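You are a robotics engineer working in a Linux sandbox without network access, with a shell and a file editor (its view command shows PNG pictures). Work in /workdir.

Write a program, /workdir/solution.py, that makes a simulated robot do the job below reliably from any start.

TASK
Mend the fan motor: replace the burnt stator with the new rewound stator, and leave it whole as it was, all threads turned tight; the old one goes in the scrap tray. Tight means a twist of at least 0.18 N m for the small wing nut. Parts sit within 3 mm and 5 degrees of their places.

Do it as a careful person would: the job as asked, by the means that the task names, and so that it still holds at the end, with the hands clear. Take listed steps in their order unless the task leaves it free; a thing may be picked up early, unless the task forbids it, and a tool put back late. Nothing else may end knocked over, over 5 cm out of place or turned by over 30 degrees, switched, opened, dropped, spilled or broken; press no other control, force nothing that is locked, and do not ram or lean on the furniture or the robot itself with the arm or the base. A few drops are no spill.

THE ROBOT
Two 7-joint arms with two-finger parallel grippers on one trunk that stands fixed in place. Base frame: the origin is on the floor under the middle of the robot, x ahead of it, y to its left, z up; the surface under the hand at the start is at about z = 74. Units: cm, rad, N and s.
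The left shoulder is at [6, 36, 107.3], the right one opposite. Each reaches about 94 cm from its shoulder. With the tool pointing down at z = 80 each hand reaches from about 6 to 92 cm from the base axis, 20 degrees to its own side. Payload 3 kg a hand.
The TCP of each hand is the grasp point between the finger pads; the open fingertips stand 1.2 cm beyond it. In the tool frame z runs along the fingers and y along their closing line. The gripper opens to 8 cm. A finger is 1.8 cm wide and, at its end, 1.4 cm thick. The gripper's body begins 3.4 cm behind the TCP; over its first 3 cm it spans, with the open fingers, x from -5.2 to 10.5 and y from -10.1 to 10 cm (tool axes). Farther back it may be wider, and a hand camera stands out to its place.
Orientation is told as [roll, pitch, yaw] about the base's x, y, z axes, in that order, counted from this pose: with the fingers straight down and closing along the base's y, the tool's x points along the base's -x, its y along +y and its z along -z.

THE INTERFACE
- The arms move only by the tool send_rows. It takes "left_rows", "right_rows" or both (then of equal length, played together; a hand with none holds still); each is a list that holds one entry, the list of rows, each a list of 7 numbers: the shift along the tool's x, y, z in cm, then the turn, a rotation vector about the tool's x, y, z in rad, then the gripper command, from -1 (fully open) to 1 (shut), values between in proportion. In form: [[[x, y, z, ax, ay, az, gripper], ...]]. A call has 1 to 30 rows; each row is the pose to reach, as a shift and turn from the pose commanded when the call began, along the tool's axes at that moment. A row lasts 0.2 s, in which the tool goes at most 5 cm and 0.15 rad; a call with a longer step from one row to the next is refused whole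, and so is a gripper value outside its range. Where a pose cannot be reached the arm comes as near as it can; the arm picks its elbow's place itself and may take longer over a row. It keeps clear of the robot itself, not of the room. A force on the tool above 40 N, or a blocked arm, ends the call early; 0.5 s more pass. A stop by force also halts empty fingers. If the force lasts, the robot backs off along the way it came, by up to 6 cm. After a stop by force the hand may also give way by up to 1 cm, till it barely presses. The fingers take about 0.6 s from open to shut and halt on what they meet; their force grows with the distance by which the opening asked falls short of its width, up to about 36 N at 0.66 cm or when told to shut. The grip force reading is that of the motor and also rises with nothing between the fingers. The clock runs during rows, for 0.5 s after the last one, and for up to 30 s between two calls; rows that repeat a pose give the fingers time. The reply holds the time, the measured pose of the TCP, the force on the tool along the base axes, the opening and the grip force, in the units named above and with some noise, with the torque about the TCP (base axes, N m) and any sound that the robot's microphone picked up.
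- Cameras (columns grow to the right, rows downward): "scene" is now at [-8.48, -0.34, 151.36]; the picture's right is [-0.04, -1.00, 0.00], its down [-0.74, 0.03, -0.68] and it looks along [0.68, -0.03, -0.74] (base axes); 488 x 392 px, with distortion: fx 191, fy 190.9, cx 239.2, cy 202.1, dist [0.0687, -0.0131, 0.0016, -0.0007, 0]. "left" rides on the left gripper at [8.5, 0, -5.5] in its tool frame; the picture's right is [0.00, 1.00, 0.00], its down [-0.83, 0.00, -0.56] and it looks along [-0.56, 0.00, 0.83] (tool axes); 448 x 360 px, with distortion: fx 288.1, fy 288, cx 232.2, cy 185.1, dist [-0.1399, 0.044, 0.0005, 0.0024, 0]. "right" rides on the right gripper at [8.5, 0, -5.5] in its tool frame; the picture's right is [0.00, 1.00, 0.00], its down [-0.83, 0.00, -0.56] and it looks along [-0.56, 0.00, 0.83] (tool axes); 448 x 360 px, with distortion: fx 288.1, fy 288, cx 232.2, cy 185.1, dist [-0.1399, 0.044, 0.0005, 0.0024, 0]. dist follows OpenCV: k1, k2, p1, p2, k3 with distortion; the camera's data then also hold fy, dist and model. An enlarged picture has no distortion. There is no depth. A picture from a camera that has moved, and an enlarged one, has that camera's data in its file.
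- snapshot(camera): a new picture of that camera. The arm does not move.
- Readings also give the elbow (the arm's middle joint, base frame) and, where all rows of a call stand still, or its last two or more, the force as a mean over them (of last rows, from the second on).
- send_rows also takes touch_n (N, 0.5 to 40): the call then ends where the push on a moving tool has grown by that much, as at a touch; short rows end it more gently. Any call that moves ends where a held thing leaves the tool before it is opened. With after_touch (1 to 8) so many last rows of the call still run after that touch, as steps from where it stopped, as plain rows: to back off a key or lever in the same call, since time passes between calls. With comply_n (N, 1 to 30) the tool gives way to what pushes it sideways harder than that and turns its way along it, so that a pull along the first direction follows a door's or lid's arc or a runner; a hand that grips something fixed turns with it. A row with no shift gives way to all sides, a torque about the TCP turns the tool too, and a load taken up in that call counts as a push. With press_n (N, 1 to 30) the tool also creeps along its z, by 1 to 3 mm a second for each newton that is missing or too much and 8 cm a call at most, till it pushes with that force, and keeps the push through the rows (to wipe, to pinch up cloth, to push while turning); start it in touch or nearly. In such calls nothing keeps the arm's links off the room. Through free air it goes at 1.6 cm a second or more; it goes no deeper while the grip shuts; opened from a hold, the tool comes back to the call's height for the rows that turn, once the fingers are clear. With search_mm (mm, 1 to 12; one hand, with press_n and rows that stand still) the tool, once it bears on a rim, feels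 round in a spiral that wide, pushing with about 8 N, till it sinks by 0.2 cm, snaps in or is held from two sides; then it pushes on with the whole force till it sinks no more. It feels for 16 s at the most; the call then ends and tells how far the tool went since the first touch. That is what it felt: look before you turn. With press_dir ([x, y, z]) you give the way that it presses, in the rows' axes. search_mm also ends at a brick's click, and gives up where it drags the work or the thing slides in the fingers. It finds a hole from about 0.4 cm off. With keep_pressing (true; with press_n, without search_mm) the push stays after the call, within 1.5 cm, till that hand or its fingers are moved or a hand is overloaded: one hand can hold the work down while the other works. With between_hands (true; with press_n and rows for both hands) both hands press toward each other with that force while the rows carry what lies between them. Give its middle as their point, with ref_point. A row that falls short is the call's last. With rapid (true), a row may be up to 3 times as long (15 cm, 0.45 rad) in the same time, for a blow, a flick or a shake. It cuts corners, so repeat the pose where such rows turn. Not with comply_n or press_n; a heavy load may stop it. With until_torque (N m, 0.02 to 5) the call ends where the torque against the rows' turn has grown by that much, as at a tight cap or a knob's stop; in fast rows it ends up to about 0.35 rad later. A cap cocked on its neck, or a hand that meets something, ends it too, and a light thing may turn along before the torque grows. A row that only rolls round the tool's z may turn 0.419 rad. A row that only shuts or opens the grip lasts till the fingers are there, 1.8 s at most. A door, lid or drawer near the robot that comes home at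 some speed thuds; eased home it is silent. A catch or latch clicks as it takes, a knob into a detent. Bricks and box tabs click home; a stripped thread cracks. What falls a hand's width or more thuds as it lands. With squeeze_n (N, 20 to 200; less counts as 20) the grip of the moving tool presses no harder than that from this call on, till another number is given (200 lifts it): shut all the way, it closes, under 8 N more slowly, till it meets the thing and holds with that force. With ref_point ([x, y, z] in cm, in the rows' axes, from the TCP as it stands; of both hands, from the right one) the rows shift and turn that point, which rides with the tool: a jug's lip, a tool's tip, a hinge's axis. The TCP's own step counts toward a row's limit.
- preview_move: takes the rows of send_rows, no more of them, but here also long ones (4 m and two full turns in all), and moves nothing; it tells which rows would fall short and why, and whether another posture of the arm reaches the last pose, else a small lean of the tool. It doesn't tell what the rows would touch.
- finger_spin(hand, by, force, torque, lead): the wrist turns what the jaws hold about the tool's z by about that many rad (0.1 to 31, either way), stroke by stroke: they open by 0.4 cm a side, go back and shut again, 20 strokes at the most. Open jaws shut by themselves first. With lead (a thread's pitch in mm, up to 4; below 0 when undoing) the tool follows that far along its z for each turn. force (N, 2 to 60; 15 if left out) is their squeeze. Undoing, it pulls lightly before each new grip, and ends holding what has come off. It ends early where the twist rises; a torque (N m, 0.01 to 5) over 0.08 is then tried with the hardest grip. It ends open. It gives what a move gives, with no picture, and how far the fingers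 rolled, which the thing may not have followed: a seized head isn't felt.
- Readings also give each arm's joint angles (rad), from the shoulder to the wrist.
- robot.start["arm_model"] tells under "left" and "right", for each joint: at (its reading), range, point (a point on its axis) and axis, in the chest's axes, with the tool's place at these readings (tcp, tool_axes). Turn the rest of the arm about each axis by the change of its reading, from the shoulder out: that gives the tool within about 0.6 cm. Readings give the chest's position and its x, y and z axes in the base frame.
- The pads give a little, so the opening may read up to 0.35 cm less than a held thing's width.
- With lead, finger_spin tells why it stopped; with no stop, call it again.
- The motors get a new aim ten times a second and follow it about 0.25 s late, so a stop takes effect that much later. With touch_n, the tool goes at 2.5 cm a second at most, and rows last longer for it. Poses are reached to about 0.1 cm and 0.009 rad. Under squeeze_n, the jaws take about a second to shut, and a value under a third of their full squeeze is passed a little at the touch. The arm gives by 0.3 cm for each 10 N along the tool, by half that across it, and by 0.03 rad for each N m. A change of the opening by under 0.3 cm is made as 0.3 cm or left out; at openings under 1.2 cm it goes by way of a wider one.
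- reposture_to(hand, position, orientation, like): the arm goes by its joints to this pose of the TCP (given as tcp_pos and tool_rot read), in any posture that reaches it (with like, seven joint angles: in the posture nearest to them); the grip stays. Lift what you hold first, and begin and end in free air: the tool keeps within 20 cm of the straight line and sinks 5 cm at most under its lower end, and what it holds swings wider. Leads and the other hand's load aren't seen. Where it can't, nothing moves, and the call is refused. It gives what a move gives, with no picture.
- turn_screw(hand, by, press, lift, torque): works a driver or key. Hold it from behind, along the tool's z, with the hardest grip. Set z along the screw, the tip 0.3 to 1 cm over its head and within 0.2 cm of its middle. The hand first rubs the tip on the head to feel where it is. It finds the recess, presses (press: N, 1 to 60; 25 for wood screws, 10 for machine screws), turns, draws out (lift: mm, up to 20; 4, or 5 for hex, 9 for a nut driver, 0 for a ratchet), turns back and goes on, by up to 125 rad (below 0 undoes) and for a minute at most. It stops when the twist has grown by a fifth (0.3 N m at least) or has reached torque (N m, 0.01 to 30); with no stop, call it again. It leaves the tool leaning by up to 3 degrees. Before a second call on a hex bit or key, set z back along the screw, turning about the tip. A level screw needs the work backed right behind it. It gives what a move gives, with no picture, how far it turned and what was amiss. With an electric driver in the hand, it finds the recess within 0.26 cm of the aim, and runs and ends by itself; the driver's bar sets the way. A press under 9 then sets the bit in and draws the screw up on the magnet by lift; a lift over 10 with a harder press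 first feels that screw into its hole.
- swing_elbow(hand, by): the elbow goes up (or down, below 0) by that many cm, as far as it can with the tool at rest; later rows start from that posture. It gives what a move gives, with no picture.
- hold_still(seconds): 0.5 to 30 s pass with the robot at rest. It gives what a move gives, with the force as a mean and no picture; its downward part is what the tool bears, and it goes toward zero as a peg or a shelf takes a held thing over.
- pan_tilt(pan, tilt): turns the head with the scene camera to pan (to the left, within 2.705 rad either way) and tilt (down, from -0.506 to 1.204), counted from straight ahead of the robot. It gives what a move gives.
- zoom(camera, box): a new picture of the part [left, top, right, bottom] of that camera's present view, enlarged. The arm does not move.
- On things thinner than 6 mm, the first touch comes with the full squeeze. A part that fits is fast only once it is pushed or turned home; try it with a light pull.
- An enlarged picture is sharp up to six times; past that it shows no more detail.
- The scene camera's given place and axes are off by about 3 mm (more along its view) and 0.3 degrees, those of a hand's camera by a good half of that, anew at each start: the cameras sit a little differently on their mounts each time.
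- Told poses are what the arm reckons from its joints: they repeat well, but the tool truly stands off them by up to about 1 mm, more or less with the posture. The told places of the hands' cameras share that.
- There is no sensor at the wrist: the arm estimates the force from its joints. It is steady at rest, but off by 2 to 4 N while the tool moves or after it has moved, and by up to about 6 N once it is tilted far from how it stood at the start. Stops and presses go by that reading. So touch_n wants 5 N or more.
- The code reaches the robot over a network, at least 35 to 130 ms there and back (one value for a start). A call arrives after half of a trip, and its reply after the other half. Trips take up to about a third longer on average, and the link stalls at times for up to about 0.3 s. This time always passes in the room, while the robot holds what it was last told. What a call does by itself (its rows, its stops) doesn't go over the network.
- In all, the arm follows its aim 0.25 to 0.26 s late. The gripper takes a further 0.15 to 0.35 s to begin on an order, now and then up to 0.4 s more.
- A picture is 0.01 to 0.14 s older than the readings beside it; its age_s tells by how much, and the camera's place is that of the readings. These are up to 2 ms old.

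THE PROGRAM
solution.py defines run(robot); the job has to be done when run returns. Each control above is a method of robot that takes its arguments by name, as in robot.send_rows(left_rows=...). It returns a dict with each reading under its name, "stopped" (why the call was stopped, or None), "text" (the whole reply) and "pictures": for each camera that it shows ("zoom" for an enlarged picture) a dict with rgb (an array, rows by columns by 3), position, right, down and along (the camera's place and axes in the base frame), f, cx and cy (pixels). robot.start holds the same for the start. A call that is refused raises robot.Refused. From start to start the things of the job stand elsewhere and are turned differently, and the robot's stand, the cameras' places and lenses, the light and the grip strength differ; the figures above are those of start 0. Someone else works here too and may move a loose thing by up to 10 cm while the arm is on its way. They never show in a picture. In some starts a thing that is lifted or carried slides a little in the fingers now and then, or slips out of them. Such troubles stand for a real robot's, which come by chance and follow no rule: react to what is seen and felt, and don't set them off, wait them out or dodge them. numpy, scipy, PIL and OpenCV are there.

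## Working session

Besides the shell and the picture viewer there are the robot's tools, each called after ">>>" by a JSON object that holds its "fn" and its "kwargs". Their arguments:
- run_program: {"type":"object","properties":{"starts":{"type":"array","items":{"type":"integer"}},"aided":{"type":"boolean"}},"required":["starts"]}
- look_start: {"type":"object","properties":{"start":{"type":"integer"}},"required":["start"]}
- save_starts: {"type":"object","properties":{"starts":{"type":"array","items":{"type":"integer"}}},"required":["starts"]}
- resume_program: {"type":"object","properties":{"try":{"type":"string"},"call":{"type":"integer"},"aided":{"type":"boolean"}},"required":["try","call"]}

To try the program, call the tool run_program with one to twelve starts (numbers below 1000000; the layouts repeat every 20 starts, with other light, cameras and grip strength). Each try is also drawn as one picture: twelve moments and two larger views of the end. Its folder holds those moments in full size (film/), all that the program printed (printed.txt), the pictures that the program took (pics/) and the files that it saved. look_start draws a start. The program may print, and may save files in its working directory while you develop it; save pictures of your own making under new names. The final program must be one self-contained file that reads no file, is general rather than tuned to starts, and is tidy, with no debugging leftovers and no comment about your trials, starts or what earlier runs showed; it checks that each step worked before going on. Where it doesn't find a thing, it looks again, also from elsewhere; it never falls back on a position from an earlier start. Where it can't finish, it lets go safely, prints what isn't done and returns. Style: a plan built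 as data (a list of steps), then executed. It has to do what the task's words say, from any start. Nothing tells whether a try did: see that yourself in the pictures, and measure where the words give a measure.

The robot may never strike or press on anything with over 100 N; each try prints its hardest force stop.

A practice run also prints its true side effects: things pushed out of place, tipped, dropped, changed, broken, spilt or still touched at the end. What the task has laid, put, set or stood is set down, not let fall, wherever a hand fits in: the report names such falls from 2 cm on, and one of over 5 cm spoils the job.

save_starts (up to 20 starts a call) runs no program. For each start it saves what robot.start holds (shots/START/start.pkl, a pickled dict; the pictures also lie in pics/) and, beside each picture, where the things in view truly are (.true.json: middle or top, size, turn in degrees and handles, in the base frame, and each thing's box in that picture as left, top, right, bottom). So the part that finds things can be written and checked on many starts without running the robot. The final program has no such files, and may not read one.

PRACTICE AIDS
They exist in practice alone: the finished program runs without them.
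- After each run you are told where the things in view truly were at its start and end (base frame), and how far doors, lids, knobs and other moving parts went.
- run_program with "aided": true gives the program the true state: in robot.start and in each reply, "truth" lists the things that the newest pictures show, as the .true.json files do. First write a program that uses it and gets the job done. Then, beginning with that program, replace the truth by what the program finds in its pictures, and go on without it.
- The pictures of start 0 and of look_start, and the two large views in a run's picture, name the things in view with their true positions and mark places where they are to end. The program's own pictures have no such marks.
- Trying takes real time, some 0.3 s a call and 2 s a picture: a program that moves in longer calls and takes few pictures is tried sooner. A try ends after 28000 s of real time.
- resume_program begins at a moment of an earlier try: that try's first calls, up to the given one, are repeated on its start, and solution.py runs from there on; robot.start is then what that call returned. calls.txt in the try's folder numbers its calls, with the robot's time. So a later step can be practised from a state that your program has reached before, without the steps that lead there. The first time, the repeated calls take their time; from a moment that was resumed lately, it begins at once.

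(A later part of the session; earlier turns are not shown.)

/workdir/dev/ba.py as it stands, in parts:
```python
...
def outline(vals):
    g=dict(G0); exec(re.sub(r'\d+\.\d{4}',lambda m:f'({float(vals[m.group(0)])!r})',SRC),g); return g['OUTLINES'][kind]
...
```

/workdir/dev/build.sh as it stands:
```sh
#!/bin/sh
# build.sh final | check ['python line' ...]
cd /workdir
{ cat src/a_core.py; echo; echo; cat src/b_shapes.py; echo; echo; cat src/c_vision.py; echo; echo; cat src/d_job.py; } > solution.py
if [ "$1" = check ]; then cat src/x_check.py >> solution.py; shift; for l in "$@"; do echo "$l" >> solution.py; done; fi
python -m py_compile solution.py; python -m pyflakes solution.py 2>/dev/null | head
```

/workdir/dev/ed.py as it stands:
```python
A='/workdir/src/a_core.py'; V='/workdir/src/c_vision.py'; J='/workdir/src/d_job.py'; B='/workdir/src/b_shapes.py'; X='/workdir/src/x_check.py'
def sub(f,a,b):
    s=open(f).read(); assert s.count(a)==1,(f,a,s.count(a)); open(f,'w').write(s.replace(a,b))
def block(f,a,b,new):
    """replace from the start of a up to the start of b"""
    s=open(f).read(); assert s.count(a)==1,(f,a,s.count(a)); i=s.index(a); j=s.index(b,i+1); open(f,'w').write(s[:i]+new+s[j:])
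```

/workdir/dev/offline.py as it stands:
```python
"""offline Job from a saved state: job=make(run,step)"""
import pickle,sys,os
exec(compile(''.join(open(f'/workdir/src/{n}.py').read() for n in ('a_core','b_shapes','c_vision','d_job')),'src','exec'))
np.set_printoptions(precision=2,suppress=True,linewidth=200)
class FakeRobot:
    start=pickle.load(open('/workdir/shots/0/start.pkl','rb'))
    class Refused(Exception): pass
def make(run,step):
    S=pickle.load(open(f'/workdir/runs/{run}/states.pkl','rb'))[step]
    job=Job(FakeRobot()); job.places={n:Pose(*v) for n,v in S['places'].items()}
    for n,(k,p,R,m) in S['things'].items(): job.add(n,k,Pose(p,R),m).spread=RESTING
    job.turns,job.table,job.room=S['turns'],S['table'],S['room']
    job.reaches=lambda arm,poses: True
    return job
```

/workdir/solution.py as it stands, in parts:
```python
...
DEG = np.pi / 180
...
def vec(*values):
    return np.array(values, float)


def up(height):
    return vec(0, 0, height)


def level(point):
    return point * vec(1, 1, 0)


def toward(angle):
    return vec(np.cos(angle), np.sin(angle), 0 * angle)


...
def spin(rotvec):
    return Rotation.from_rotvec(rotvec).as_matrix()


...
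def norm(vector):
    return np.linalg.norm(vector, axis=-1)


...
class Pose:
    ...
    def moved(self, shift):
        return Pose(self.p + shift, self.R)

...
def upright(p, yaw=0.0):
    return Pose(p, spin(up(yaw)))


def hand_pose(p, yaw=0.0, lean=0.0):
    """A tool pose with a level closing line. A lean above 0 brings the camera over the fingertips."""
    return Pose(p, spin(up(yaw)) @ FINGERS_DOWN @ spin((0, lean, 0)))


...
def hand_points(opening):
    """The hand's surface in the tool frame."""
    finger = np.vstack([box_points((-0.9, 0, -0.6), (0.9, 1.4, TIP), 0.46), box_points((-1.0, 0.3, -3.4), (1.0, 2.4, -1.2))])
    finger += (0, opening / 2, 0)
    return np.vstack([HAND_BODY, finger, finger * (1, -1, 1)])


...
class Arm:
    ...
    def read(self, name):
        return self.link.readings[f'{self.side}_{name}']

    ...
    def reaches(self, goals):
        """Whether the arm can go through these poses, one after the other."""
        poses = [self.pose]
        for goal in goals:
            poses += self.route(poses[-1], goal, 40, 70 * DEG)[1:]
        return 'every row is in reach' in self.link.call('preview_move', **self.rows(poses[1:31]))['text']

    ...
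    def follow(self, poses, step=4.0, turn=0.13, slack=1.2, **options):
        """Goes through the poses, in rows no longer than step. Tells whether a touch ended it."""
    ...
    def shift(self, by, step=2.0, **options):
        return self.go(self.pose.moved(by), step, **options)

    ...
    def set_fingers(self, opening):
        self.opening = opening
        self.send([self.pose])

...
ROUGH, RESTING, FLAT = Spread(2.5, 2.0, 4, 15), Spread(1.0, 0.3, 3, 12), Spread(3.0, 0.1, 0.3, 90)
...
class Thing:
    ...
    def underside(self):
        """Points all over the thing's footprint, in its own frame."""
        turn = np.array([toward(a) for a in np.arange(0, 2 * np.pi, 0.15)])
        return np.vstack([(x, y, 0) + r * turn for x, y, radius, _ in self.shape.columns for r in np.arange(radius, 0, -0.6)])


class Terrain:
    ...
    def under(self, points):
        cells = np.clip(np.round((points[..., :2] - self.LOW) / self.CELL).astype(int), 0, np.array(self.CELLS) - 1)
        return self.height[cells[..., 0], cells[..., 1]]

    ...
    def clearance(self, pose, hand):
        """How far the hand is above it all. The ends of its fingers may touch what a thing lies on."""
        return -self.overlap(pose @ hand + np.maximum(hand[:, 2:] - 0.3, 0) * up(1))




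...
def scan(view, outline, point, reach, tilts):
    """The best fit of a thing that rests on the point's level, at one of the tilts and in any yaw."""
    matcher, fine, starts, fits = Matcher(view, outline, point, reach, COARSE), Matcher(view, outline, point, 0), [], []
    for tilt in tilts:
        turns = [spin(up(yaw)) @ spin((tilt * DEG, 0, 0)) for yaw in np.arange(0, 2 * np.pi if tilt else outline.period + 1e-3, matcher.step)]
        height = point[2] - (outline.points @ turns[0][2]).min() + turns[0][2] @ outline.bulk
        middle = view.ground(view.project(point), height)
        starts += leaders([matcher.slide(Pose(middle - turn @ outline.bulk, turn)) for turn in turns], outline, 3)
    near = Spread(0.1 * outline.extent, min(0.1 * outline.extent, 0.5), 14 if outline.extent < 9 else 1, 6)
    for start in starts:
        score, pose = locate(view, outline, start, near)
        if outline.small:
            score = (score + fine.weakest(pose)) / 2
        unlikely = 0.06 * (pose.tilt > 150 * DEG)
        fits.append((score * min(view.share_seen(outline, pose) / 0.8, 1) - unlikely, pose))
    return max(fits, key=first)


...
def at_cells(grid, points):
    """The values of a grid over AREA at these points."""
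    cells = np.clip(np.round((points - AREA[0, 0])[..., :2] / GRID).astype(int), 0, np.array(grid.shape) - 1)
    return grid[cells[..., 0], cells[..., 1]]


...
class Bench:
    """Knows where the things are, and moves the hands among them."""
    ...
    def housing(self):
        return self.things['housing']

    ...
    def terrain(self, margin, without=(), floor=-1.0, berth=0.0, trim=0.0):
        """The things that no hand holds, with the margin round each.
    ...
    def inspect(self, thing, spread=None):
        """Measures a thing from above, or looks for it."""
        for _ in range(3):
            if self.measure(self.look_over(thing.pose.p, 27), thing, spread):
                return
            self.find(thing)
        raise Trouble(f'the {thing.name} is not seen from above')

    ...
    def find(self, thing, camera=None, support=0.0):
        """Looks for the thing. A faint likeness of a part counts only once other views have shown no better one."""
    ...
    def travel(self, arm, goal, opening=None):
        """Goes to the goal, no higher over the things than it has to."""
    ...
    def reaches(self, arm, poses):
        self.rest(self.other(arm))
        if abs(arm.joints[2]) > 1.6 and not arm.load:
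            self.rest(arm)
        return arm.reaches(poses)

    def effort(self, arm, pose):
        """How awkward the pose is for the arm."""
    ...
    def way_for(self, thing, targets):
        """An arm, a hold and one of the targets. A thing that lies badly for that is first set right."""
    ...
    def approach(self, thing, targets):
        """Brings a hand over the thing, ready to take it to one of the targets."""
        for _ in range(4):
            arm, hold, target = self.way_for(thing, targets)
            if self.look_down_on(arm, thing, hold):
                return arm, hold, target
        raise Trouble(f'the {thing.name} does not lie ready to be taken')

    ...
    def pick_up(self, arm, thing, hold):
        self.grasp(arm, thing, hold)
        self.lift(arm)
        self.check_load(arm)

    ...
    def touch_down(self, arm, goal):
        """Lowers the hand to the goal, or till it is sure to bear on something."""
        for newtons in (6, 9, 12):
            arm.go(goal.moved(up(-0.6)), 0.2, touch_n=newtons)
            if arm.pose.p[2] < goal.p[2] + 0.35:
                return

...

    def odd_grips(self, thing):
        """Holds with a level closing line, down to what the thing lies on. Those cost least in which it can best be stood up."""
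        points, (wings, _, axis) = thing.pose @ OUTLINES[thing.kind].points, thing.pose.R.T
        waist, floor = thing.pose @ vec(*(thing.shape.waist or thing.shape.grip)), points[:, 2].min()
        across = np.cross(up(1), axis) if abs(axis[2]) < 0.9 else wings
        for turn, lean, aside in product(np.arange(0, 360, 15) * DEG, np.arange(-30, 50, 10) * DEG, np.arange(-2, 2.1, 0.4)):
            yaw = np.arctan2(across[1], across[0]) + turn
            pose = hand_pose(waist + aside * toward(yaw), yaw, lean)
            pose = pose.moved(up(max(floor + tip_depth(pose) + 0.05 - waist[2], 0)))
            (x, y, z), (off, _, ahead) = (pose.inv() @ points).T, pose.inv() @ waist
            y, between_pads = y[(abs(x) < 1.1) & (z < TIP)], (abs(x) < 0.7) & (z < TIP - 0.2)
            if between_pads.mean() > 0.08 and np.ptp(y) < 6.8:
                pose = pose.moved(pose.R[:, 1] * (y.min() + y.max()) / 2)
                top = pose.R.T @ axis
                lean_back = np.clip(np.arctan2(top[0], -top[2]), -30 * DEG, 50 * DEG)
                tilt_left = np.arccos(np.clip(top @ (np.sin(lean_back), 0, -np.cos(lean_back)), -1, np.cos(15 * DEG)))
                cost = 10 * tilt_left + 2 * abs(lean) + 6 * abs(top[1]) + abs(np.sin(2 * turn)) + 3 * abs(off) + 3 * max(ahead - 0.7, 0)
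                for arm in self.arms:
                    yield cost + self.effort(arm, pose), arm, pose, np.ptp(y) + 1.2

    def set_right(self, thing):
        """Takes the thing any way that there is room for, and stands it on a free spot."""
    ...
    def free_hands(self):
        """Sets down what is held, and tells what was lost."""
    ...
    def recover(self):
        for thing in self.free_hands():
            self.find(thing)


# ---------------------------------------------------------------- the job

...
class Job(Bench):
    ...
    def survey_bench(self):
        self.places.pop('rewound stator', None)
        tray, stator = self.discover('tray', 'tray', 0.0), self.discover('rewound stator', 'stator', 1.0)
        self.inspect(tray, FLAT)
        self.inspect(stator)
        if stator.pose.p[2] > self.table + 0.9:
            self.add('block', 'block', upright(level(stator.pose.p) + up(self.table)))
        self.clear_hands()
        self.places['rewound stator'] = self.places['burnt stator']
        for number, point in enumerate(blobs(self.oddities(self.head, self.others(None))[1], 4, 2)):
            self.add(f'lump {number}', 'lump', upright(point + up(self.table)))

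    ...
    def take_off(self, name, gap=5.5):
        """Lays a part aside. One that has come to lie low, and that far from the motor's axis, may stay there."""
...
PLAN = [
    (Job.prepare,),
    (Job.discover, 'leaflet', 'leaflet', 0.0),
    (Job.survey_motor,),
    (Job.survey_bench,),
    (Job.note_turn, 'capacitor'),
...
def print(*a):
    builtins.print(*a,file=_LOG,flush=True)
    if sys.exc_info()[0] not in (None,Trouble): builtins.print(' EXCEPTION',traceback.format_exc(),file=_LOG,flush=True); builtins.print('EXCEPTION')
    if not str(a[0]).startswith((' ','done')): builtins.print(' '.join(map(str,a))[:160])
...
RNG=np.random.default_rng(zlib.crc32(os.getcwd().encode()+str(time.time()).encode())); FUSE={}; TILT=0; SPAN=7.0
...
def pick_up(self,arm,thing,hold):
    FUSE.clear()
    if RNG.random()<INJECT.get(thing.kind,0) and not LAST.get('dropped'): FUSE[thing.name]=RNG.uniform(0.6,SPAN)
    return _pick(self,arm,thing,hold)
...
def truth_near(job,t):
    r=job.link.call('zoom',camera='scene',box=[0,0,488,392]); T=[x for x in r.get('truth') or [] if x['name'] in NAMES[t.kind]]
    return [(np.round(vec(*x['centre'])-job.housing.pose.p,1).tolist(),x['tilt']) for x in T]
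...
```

View /tmp/lk.png

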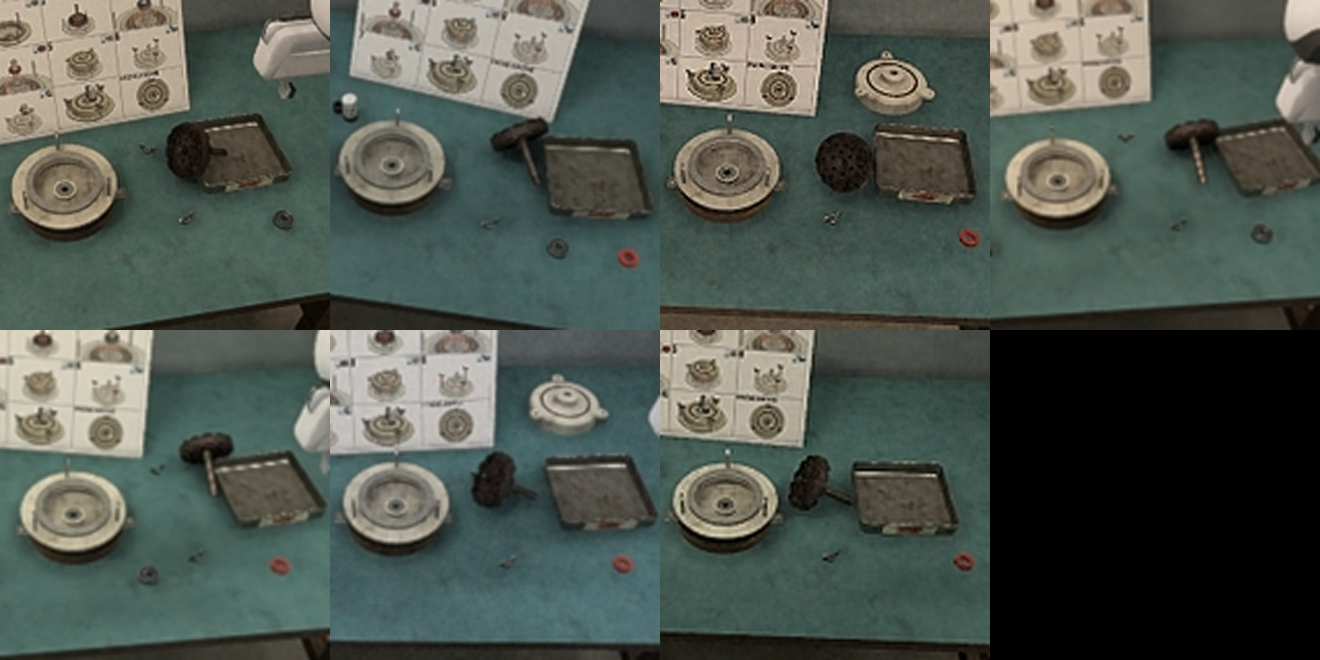

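```bash
cd /workdir && for r in 61 64; do echo == $r; grep -v "spot stator NONE" runs/041_start$r/log.txt | grep -v PREVIEW | awk '/INJECTED/{q=1} q' | sed -e 's/  */ /g' | grep -v HOME | cut -c1-170 | grep -v "housing ok\|tray ok\|choose" | tail -42; done
```

```text
== 61
 if not attempt(job,step): [attempt(job,s,1) for s in STAND_DOWN]; print('Not done: '+title(step)); break
 ~~~~~~~^^^^^^^^^^
 File "solution.py", line 1803, in attempt
 step[0](job, *step[1:])
 ~~~~~~~^^^^^^^^^^^^^^^^
 File "solution.py", line 1681, in scrap
 arm, hold, target = self.approach(stator, in_tray)
 ~~~~~~~~~~~~~^^^^^^^^^^^^^^^^^
 File "solution.py", line 1151, in approach
 if self.look_down_on(arm, thing, hold):
 ~~~~~~~~~~~~~~~~~^^^^^^^^^^^^^^^^^^
 File "solution.py", line 1132, in look_down_on
 self.find(thing, self.eyes[arm])
 ~~~~~~~~~^^^^^^^^^^^^^^^^^^^^^^^
 File "solution.py", line 995, in find
 for camera in self.lookouts(thing, camera):
 ~~~~~~~~~~~~~^^^^^^^^^^^^^^^
 File "solution.py", line 989, in lookouts
 yield self.eyes[self.look_over(point + (*station, 0), 30)] if station else self.head
 ~~~~~~~~~~~~~~^^^^^^^^^^^^^^^^^^^^^^^^^^^
 File "solution.py", line 942, in look_over
 self.travel(arm, pose, 8)
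 ~~~~~~~~~~~^^^^^^^^^^^^^^
 File "solution.py", line 1036, in travel
 arm.follow(route[2:-1:2] + route[-1:], 3.5)
 ~~~~~~~~~~^^^^^^^^^^^^^^^^^^^^^^^^^^^^^^^^^
 File "solution.py", line 238, in follow
 if self.send(batch, **options):
 ~~~~~~~~~^^^^^^^^^^^^^^^^^^
 File "solution.py", line 1915, in send
 return _send2(self,poses,**o)
 File "solution.py", line 1884, in send
 try: return _send(self,poses,**o)
 ~~~~~^^^^^^^^^^^^^^^^
 File "solution.py", line 219, in send
 stop = self.link.call('send_rows', **self.rows(poses), **options)['stopped']
 ~~~~~~~~~~~~~~^^^^^^^^^^^^^^^^^^^^^^^^^^^^^^^^^^^^^^^^^^^^
 File "solution.py", line 1836, in call
 if (LAST['clock'] or 0)>LIMIT: raise SystemError('clock')
 ^^^^^^^^^^^^^^^^^^^^^^^^^^
SystemError: clock

== 64
 #249 1438.0 l spot stator ok 0.83 p=[54.78 51.05 73.91] yaw -14 tilt 0.1 d=[-0.42 0.45 -0.15] 2.0s w=7.99 ERR [ 0.09 -0.05 -0.12] yaw 0.0 truetilt 0
 FOUND burnt stator rel=[-8.5 45.96 -0.15] r=46.7 tilt 0 mounted False
 upright burnt stator left p=[54.8 51.04 84.11] yaw -134 lean 0 open 2.7 0.2s
 #250 1445.5 l measure stator ok 0.80 p=[54.75 51.13 74.01] yaw -134 tilt 0.1 d=[-0.03 0.08 0.1 ] 0.4s w=3.99 ERR [ 0.06 0.02 -0.02] yaw 0.0 truetilt 0
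 upright burnt stator left p=[54.76 51.11 84.21] yaw -134 lean 0 open 2.7 0.2s
 ODD burnt stator tilt 0 lean 0 askew 0 line [0. 1. 0.] w=1.49
 #251 1458.2 l measure stator ok 0.76 p=[54.68 51.14 77.29] yaw -134 tilt 0.2 d=[ 0.01 -0.02 0.01] 0.4s w=1.49 ERR [ 0.1 -0.07 0.01] yaw 0.0 truetilt 0
 upright burnt stator left p=[54.8 51. 84.31] yaw -0 lean 0 open 3.0 0.0s
 1470.2 l [('touch_n', 6)] p=[54.78 51.01 84.29] yaw=0.1 F=[-1.6 -0.1 -9.7] w=1.49 stopped in row 13 (left hand): the force on the tool changed by as much as was asked; t
 #253 1474.0 l spot stator ok 0.83 p=[54.89 50.96 73.98] yaw 59 tilt 0.2 d=[-1.11 -0.04 -0.08] 2.0s w=7.95 ERR [ 0.21 -0.02 0. ] yaw 0.0 truetilt 0
 FOUND burnt stator rel=[-8.38 45.87 -0.08] r=46.6 tilt 0 mounted False
 upright burnt stator left p=[54.92 51. 84.18] yaw -1 lean -20 open 2.7 0.2s
 #254 1478.2 l measure stator ok 0.80 p=[54.88 51.01 74.07] yaw -1 tilt 0.2 d=[-0.01 0.05 0.09] 0.4s w=3.96 ERR [0.17 0.03 0.1 ] yaw 0.0 truetilt 0
 upright burnt stator left p=[54.86 51.04 84.27] yaw -1 lean -20 open 2.7 0.2s
 ODD burnt stator tilt 0 lean -20 askew 20 line [0. 1. 0.] w=1.49
 #255 1490.9 l measure stator NONE 0.55 p=[54.82 51.06 77.28] yaw -0 tilt 0.2 d=[-0.01 0.05 -0.05] 0.7s w=1.49 ERR [ 0.12 -0.02 0.03] yaw 0.0 truetilt 0
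 #256 1490.9 l measure stator ok 0.59 p=[54.82 51.06 77.28] yaw -1 tilt 0.2 d=[-0.02 0.05 -0.05] 1.0s w=1.49 ERR [ 0.12 -0.02 0.06] yaw 0.0 truetilt 0
 #257 1490.9 l measure stator ok 0.60 p=[54.82 51.06 77.28] yaw -1 tilt 0.2 d=[-0.02 0.05 -0.05] 4.1s w=1.49 ERR [ 0.12 -0.02 0.06] yaw 0.0 truetilt 0
 upright burnt stator left p=[54.8 51. 84.25] yaw 45 lean -15 open 3.0 0.0s
 1505.2 l [('touch_n', 6)] p=[54.81 51.06 84.3 ] yaw=45.1 F=[ 1.5 -0.1 -9.2] w=1.49 stopped in row 12 (left hand): the force on the tool changed by as much as was asked; 
 #259 1509.4 l spot stator ok 0.81 p=[54.23 50.35 73.99] yaw -14 tilt 0.3 d=[-1.37 -1.05 -0.07] 1.9s w=7.99 ERR [ 0.22 -0.02 0.01] yaw 0.0 truetilt 0
 FOUND burnt stator rel=[-9.05 45.26 -0.07] r=46.2 tilt 0 mounted False
 upright burnt stator left p=[54.21 50.4 84.19] yaw -44 lean 0 open 2.7 0.2s
 #260 1516.5 l measure stator ok 0.82 p=[54.16 50.33 74.06] yaw 46 tilt 0.2 d=[-0.07 -0.02 0.07] 0.4s w=3.99 ERR [ 0.15 -0.05 0.08] yaw 0.0 truetilt 0
 upright burnt stator left p=[54.15 50.36 84.26] yaw -44 lean 0 open 2.7 0.2s
 ODD burnt stator tilt 0 lean 0 askew 1 line [1. 0. 0.01] w=1.49
 #261 1526.9 l measure stator ok 0.74 p=[54.2 50.27 77.1 ] yaw 46 tilt 0.5 d=[ 0.02 0.03 -0.02] 0.4s w=1.49 ERR [ 0.08 -0.07 0.05] yaw 0.0 truetilt 0
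 upright burnt stator left p=[54.8 51. 84.27] yaw -90 lean 0 open 3.0 0.0s
 1535.3 l [('touch_n', 6)] p=[54.79 51.02 84.25] yaw=-89.8 F=[-0.1 -0.9 -8.3] w=1.49 stopped in row 12 (left hand): the force on the tool changed by as much as was asked;
 #263 1539.5 l spot stator ok 0.84 p=[54.82 50.94 73.88] yaw 61 tilt 0.4 d=[ 0.03 1.14 -0.17] 2.0s w=7.99 ERR [ 0.04 -0.1 -0.09] yaw 0.0 truetilt 0
 FOUND burnt stator rel=[-8.45 45.84 -0.17] r=46.6 tilt 0 mounted False
 upright burnt stator left p=[54.86 50.87 84.08] yaw 1 lean 20 open 2.7 0.2s
 #264 1547.3 l measure stator ok 0.77 p=[54.86 50.94 74.1 ] yaw 1 tilt 0.2 d=[0.04 0. 0.21] 0.4s w=3.96 ERR [ 0.04 -0.04 0.12] yaw 0.0 truetilt 0
 upright burnt stator left p=[54.82 50.97 84.3 ] yaw 1 lean 20 open 2.7 0.2s
 ODD burnt stator tilt 0 lean 20 askew 20 line [0. 1. 0.] w=1.49
 #265 1558.5 l measure stator ok 0.76 p=[54.94 50.89 77.42] yaw 1 tilt 0.3 d=[ 0.03 0.01 -0.04] 0.3s w=1.49 ERR [0.12 0.01 0.09] yaw 0.0 truetilt 0
 upright burnt stator left p=[54.8 51. 84.24] yaw -45 lean 20 open 3.0 0.0s
 1566.9 l [('touch_n', 6)] p=[54.8 51.09 84.25] yaw=-45.0 F=[-0.9 1.5 -9.2] w=1.49 stopped in row 13 (left hand): the force on the tool changed by as much as was asked; t
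 #267 1571.0 l spot stator ok 0.78 p=[54.77 51.11 73.92] yaw 75 tilt 0.2 d=[-0.43 0.51 -0.14] 1.8s w=7.99 ERR [ 0.09 -0.09 -0.06] yaw 0.0 truetilt 0
 FOUND burnt stator rel=[-8.51 46.02 -0.14] r=46.8 tilt 0 mounted False
scrap burnt stator: no hand has room to move the burnt stator
Not done: scrap burnt stator
```

```bash
cd /workdir && python - <<'EOF'
exec(open('dev/ed.py').read())
sub(J,'''    def odd_grips(self, thing):
''','''    def rim_grips(self, stator):
        """Holds on the top of a fallen stator's disc. They serve only to carry it to where there is room at its shaft."""
        axis, upward = stator.pose.R[:, 2], level(stator.pose.R[2])
        for arm, way in product(self.arms, (-90, 90)):
            pose = hand_pose(stator.pose @ (up(2.2) + 3.9 * upward / norm(upward)), np.arctan2(axis[1], axis[0]) + way * DEG)
            yield 40 + self.effort(arm, pose), arm, pose, 6.5

    def odd_grips(self, thing):
''')
sub(J,'''        across = np.cross(up(1), axis) if abs(axis[2]) < 0.9 else wings
''','''        across = np.cross(up(1), axis) if abs(axis[2]) < 0.9 else wings
        if thing.kind == 'stator' and axis[2] < 0:
            yield from self.rim_grips(thing)
''')
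sub(J,'''        for thing in self.free_hands():
            self.find(thing)
''','''        for thing in self.free_hands():
            self.find(thing)
            if thing.name == 'burnt stator':
                self.inspect(self.things['tray'], FLAT)
''')
sub(V,"""        unlikely = 0.06 * (pose.tilt > 150 * DEG)
""","""        unlikely = 0.06 * (pose.tilt > 150 * DEG) if outline.small else max(pose.tilt - (max(tilts) + 2) * DEG, 0) * (len(tilts) > 1)
""")
EOF
python /tmp/t7.py
cat > dev/topple.py <<'EOF'
def topple(job,name,near=0):
    t=job.things[name]
    if not LAST['dropped']:
        if t.pose.tilt>5*DEG or LAST.get('once'): job.take_off(name,200)
        LAST['once']=1
        arm,hold,_=job.approach(t,job.spots); job.pick_up(arm,t,hold); C=job.housing.pose.p; T=job.terrain(0.6)
        for _ in range(3000):
            p=C+vec(RNG.uniform(-12,14),RNG.uniform(14,34)*arm.sign,0); yaw=RNG.uniform(-150,150)*DEG; s=RNG.choice([-1,1])
            d=s*toward(yaw); rim=p+5.2*d+up(1.5); hinge=np.cross(up(1),d); h=arm.hold.p[2]; path=[]
            for a in np.arange(0,106,7)*DEG:
                q=rim+spin(a*hinge)@(-5.2*d+up(h-1.5))-up(1.5*min(a/(18*DEG),1)); path.append(hand_pose(q,yaw,s*min(a,(45 if s>0 else 30)*DEG)))
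            disc=np.vstack([upright(p+k*d)@t.underside() for k in (0,5)]+[p+k*d for k in range(17)])
            if T.under(disc).max()>job.table or at_cells(job.room,disc).min()<5: continue
            if any(T.clearance(q,hand_points(5))<0 or job.effort(arm,q)==np.inf for q in path): continue
            if job.reaches(arm,[path[0].moved(up(8)),path[0],path[5],path[-1]]): break
        else: raise SystemError('no topple')
        job.travel(arm,path[0].moved(up(1.5))); job.touch_down(arm,path[0]); arm.load=None; LAST['dropped']=True
        arm.follow(path,1.0,slack=3); arm.set_fingers(4); arm.shift(-5*arm.pose.R[:,2]+2*d); arm.shift(up(12)); arm.set_fingers(8)
        t.pose=upright(p+5*d+up(5)); print(' INJECTED topple',truth_near(job,t),'dir',d)
        job.find(t)
    if near:
        keep=Bench.odd_grips; Bench.odd_grips=lambda self,thing: self.rim_grips(thing)
        try:
            if t.pose.tilt>100*DEG: job.set_right(t)
        finally: Bench.odd_grips=keep
    job.way_for(t,job.spots); job.inspect(t); print(' RIGHTED',truth_near(job,t))
STEPS=PLAN[:4]+[(topple,'rewound stator',k) for k in (0,1,0,1)]
EOF
dev/build.sh check 'LIMIT=900' && cat dev/topple.py >> solution.py && python -m py_compile solution.py
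```

```text
041_start60 disc [  4.5 -22.2   4.9] end [  6.1 -30.6   0.8] tray [  5.1 -31.8   0. ] true [  5.1 -32.8   1.5] -88.0
    156 right yaw 11 lean 0 hold [-0.02  3.9   2.2 ] axis in tool [-0.   -0.9   0.43] 6.5
041_start61 disc [  9.1 -21.5   4.8] end [  1.8 -25.8   0.5] tray [  5.2 -32.    0. ] true [  4.6 -35.2   1.6] -84.0
    130 right yaw -59 lean 0 hold [-0.44  3.88  2.2 ] axis in tool [-0.   -0.89  0.45] 6.5
041_start62 disc [  2.2 -20.6   5.1] end [  8.3 -26.5   0.9] tray [  5.1 -31.7   0. ] true [  5.5 -35.    1.5] -95.0
    132 right yaw 46 lean 0 hold [0.1 3.9 2.2] axis in tool [ 0.   -0.9   0.45] 6.5
041_start63 disc [  8.7 -25.5   4.5] end [  0.1 -26.3   0.5] tray [  5.4 -32.3  -0. ] true [  5.5 -39.8   1.5] -81.0
    158 right yaw 5 lean -30 hold [ 0. -0.  9.] axis in tool [ 1.   -0.   -0.09] 2.7
041_start65 disc [ 12.7 -27.7   5.2] end [  4.1 -27.7   1.2] tray [  5.5 -35.9   0. ] true [  5.  -36.7   1.5] -85.0
    162 right yaw 90 lean 0 hold [0.34 3.89 2.2 ] axis in tool [-0.    0.91  0.42] 6.5
041_start66 disc [  5.1 -17.2   4.8] end [  5.  -25.6   0.5] tray [  5.3 -32.5  -0. ] true [  5.6 -37.    1.5] -86.0
    120 right yaw 89 lean -20 hold [0.01 0.18 9.36] axis in tool [0.99 0.   0.12] 2.7
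041_start67 disc [  4.9 -14.6   4.9] end [  4.6 -23.    0.5] tray [  5.2 -31.6  -0. ] true [  5.2 -32.1   1.5] -90.0
    126 right yaw 88 lean -30 hold [0. 0. 9.] axis in tool [ 1.   -0.   -0.05] 2.7
```

>>> {"fn": "run_program", "kwargs": {"starts": [60,61], "aided": true}}

```text
start 60: the program ran to its end; ended at 934 s after 400 calls; force stops 0; side effects: fm housing was pushed out of place; picture: runs/050_start60/film.png
truly, at the start (base frame, cm): rewound stator middle [66.0, 24.3, 81.7], turned -101.0 degrees; top cover middle [49.4, -5.0, 81.7], turned -90.0 degrees; clip-on capacitor middle [47.6, -6.5, 86.8], turned -120.0 degrees; small wing nut middle [56.5, -5.0, 83.4], turned -90.0 degrees; small wing nut middle [44.5, 1.9, 83.4], turned -90.0 degrees; small wing nut middle [44.5, -11.9, 83.4], turned -90.0 degrees; burnt stator middle [48.5, -5.0, 82.8], turned -90.0 degrees; scrap top [53.5, -37.0, 74.4], turned -90.0 degrees; stator rest block middle [66.0, 24.3, 75.3], turned -101.0 degrees; scrap tray middle [53.5, -37.0, 75.5], turned -90.0 degrees; motor housing middle [48.5, -5.0, 80.0], turned -90.0 degrees; motor leaflet middle [75.1, -11.3, 87.3], turned -85.0 degrees
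truly, at the end (base frame, cm): rewound stator middle [53.2, 37.1, 77.3], turned 172.0 degrees; top cover middle [38.5, -21.9, 79.5], turned -90.0 degrees; clip-on capacitor middle [36.8, -23.5, 84.6], turned -114.0 degrees; small wing nut middle [45.5, -21.9, 81.2], turned -90.0 degrees; small wing nut middle [33.6, -14.9, 81.2], turned -90.0 degrees; small wing nut middle [33.5, -28.8, 81.2], turned -90.0 degrees; burnt stator middle [37.5, -21.9, 80.6], turned -88.0 degrees; scrap top [53.5, -37.0, 74.4], turned -90.0 degrees; scrap tray middle [53.5, -37.0, 75.5], turned -90.0 degrees; motor housing middle [37.5, -21.9, 77.8], turned -90.0 degrees; stator rest block middle [66.0, 24.3, 75.3], turned -101.0 degrees
EXCEPTION
ABORT n call
    if (LAST['clock'] or 0)>LIMIT: raise SystemError('clock')
                                   ^^^^^^^^^^^^^^^^^^^^^^^^^^
SystemError: clock

EXCEPTION

start 61: the program ran to its end; ended at 921 s after 466 calls; force stops 0; side effects: none; picture: runs/050_start61/film.png
truly, at the start (base frame, cm): rewound stator middle [40.8, 31.5, 79.8], turned -179.0 degrees; top cover middle [49.4, 10.0, 81.7], turned -90.0 degrees; clip-on capacitor middle [47.6, 8.5, 86.8], turned -120.0 degrees; small wing nut middle [56.5, 10.0, 83.4], turned -90.0 degrees; small wing nut middle [44.5, 16.9, 83.4], turned -90.0 degrees; small wing nut middle [44.5, 3.1, 83.4], turned -90.0 degrees; burnt stator middle [48.5, 10.0, 82.8], turned -90.0 degrees; scrap top [53.5, -22.0, 74.4], turned -90.0 degrees; scrap tray middle [53.5, -22.0, 75.5], turned -90.0 degrees; motor housing middle [48.5, 10.0, 80.0], turned -90.0 degrees; stator rest block middle [53.5, 40.0, 75.3], turned -90.0 degrees; motor leaflet middle [79.1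, 0.7, 87.3], turned -99.0 degrees
truly, at the end (base frame, cm): rewound stator middle [38.9, 42.1, 77.3], turned -121.0 degrees; top cover middle [49.4, 10.0, 81.7], turned -90.0 degrees; clip-on capacitor middle [47.6, 8.5, 86.8], turned -120.0 degrees; small wing nut middle [56.5, 10.0, 83.4], turned -90.0 degrees; small wing nut middle [44.5, 16.9, 83.4], turned -90.0 degrees; small wing nut middle [44.5, 3.1, 83.4], turned -90.0 degrees; burnt stator middle [48.5, 10.0, 82.8], turned -90.0 degrees; scrap top [53.5, -22.0, 74.4], turned -90.0 degrees; motor housing middle [48.5, 10.0, 80.0], turned -90.0 degrees; stator rest block middle [53.5, 40.0, 75.3], turned -90.0 degrees; motor leaflet middle [79.1, 0.7, 87.3], turned -99.0 degrees; scrap tray middle [53.5, -22.0, 75.5], turned -90.0 degrees
topple rewound stator: the left arm stopped: stopped in row 6 (left hand): the held thing left the tool; the commanded pose is now the measured o
EXCEPTION
ABORT n call
    if (LAST['clock'] or 0)>LIMIT: raise SystemError('clock')
                                   ^^^^^^^^^^^^^^^^^^^^^^^^^^
SystemError: clock

EXCEPTION
```

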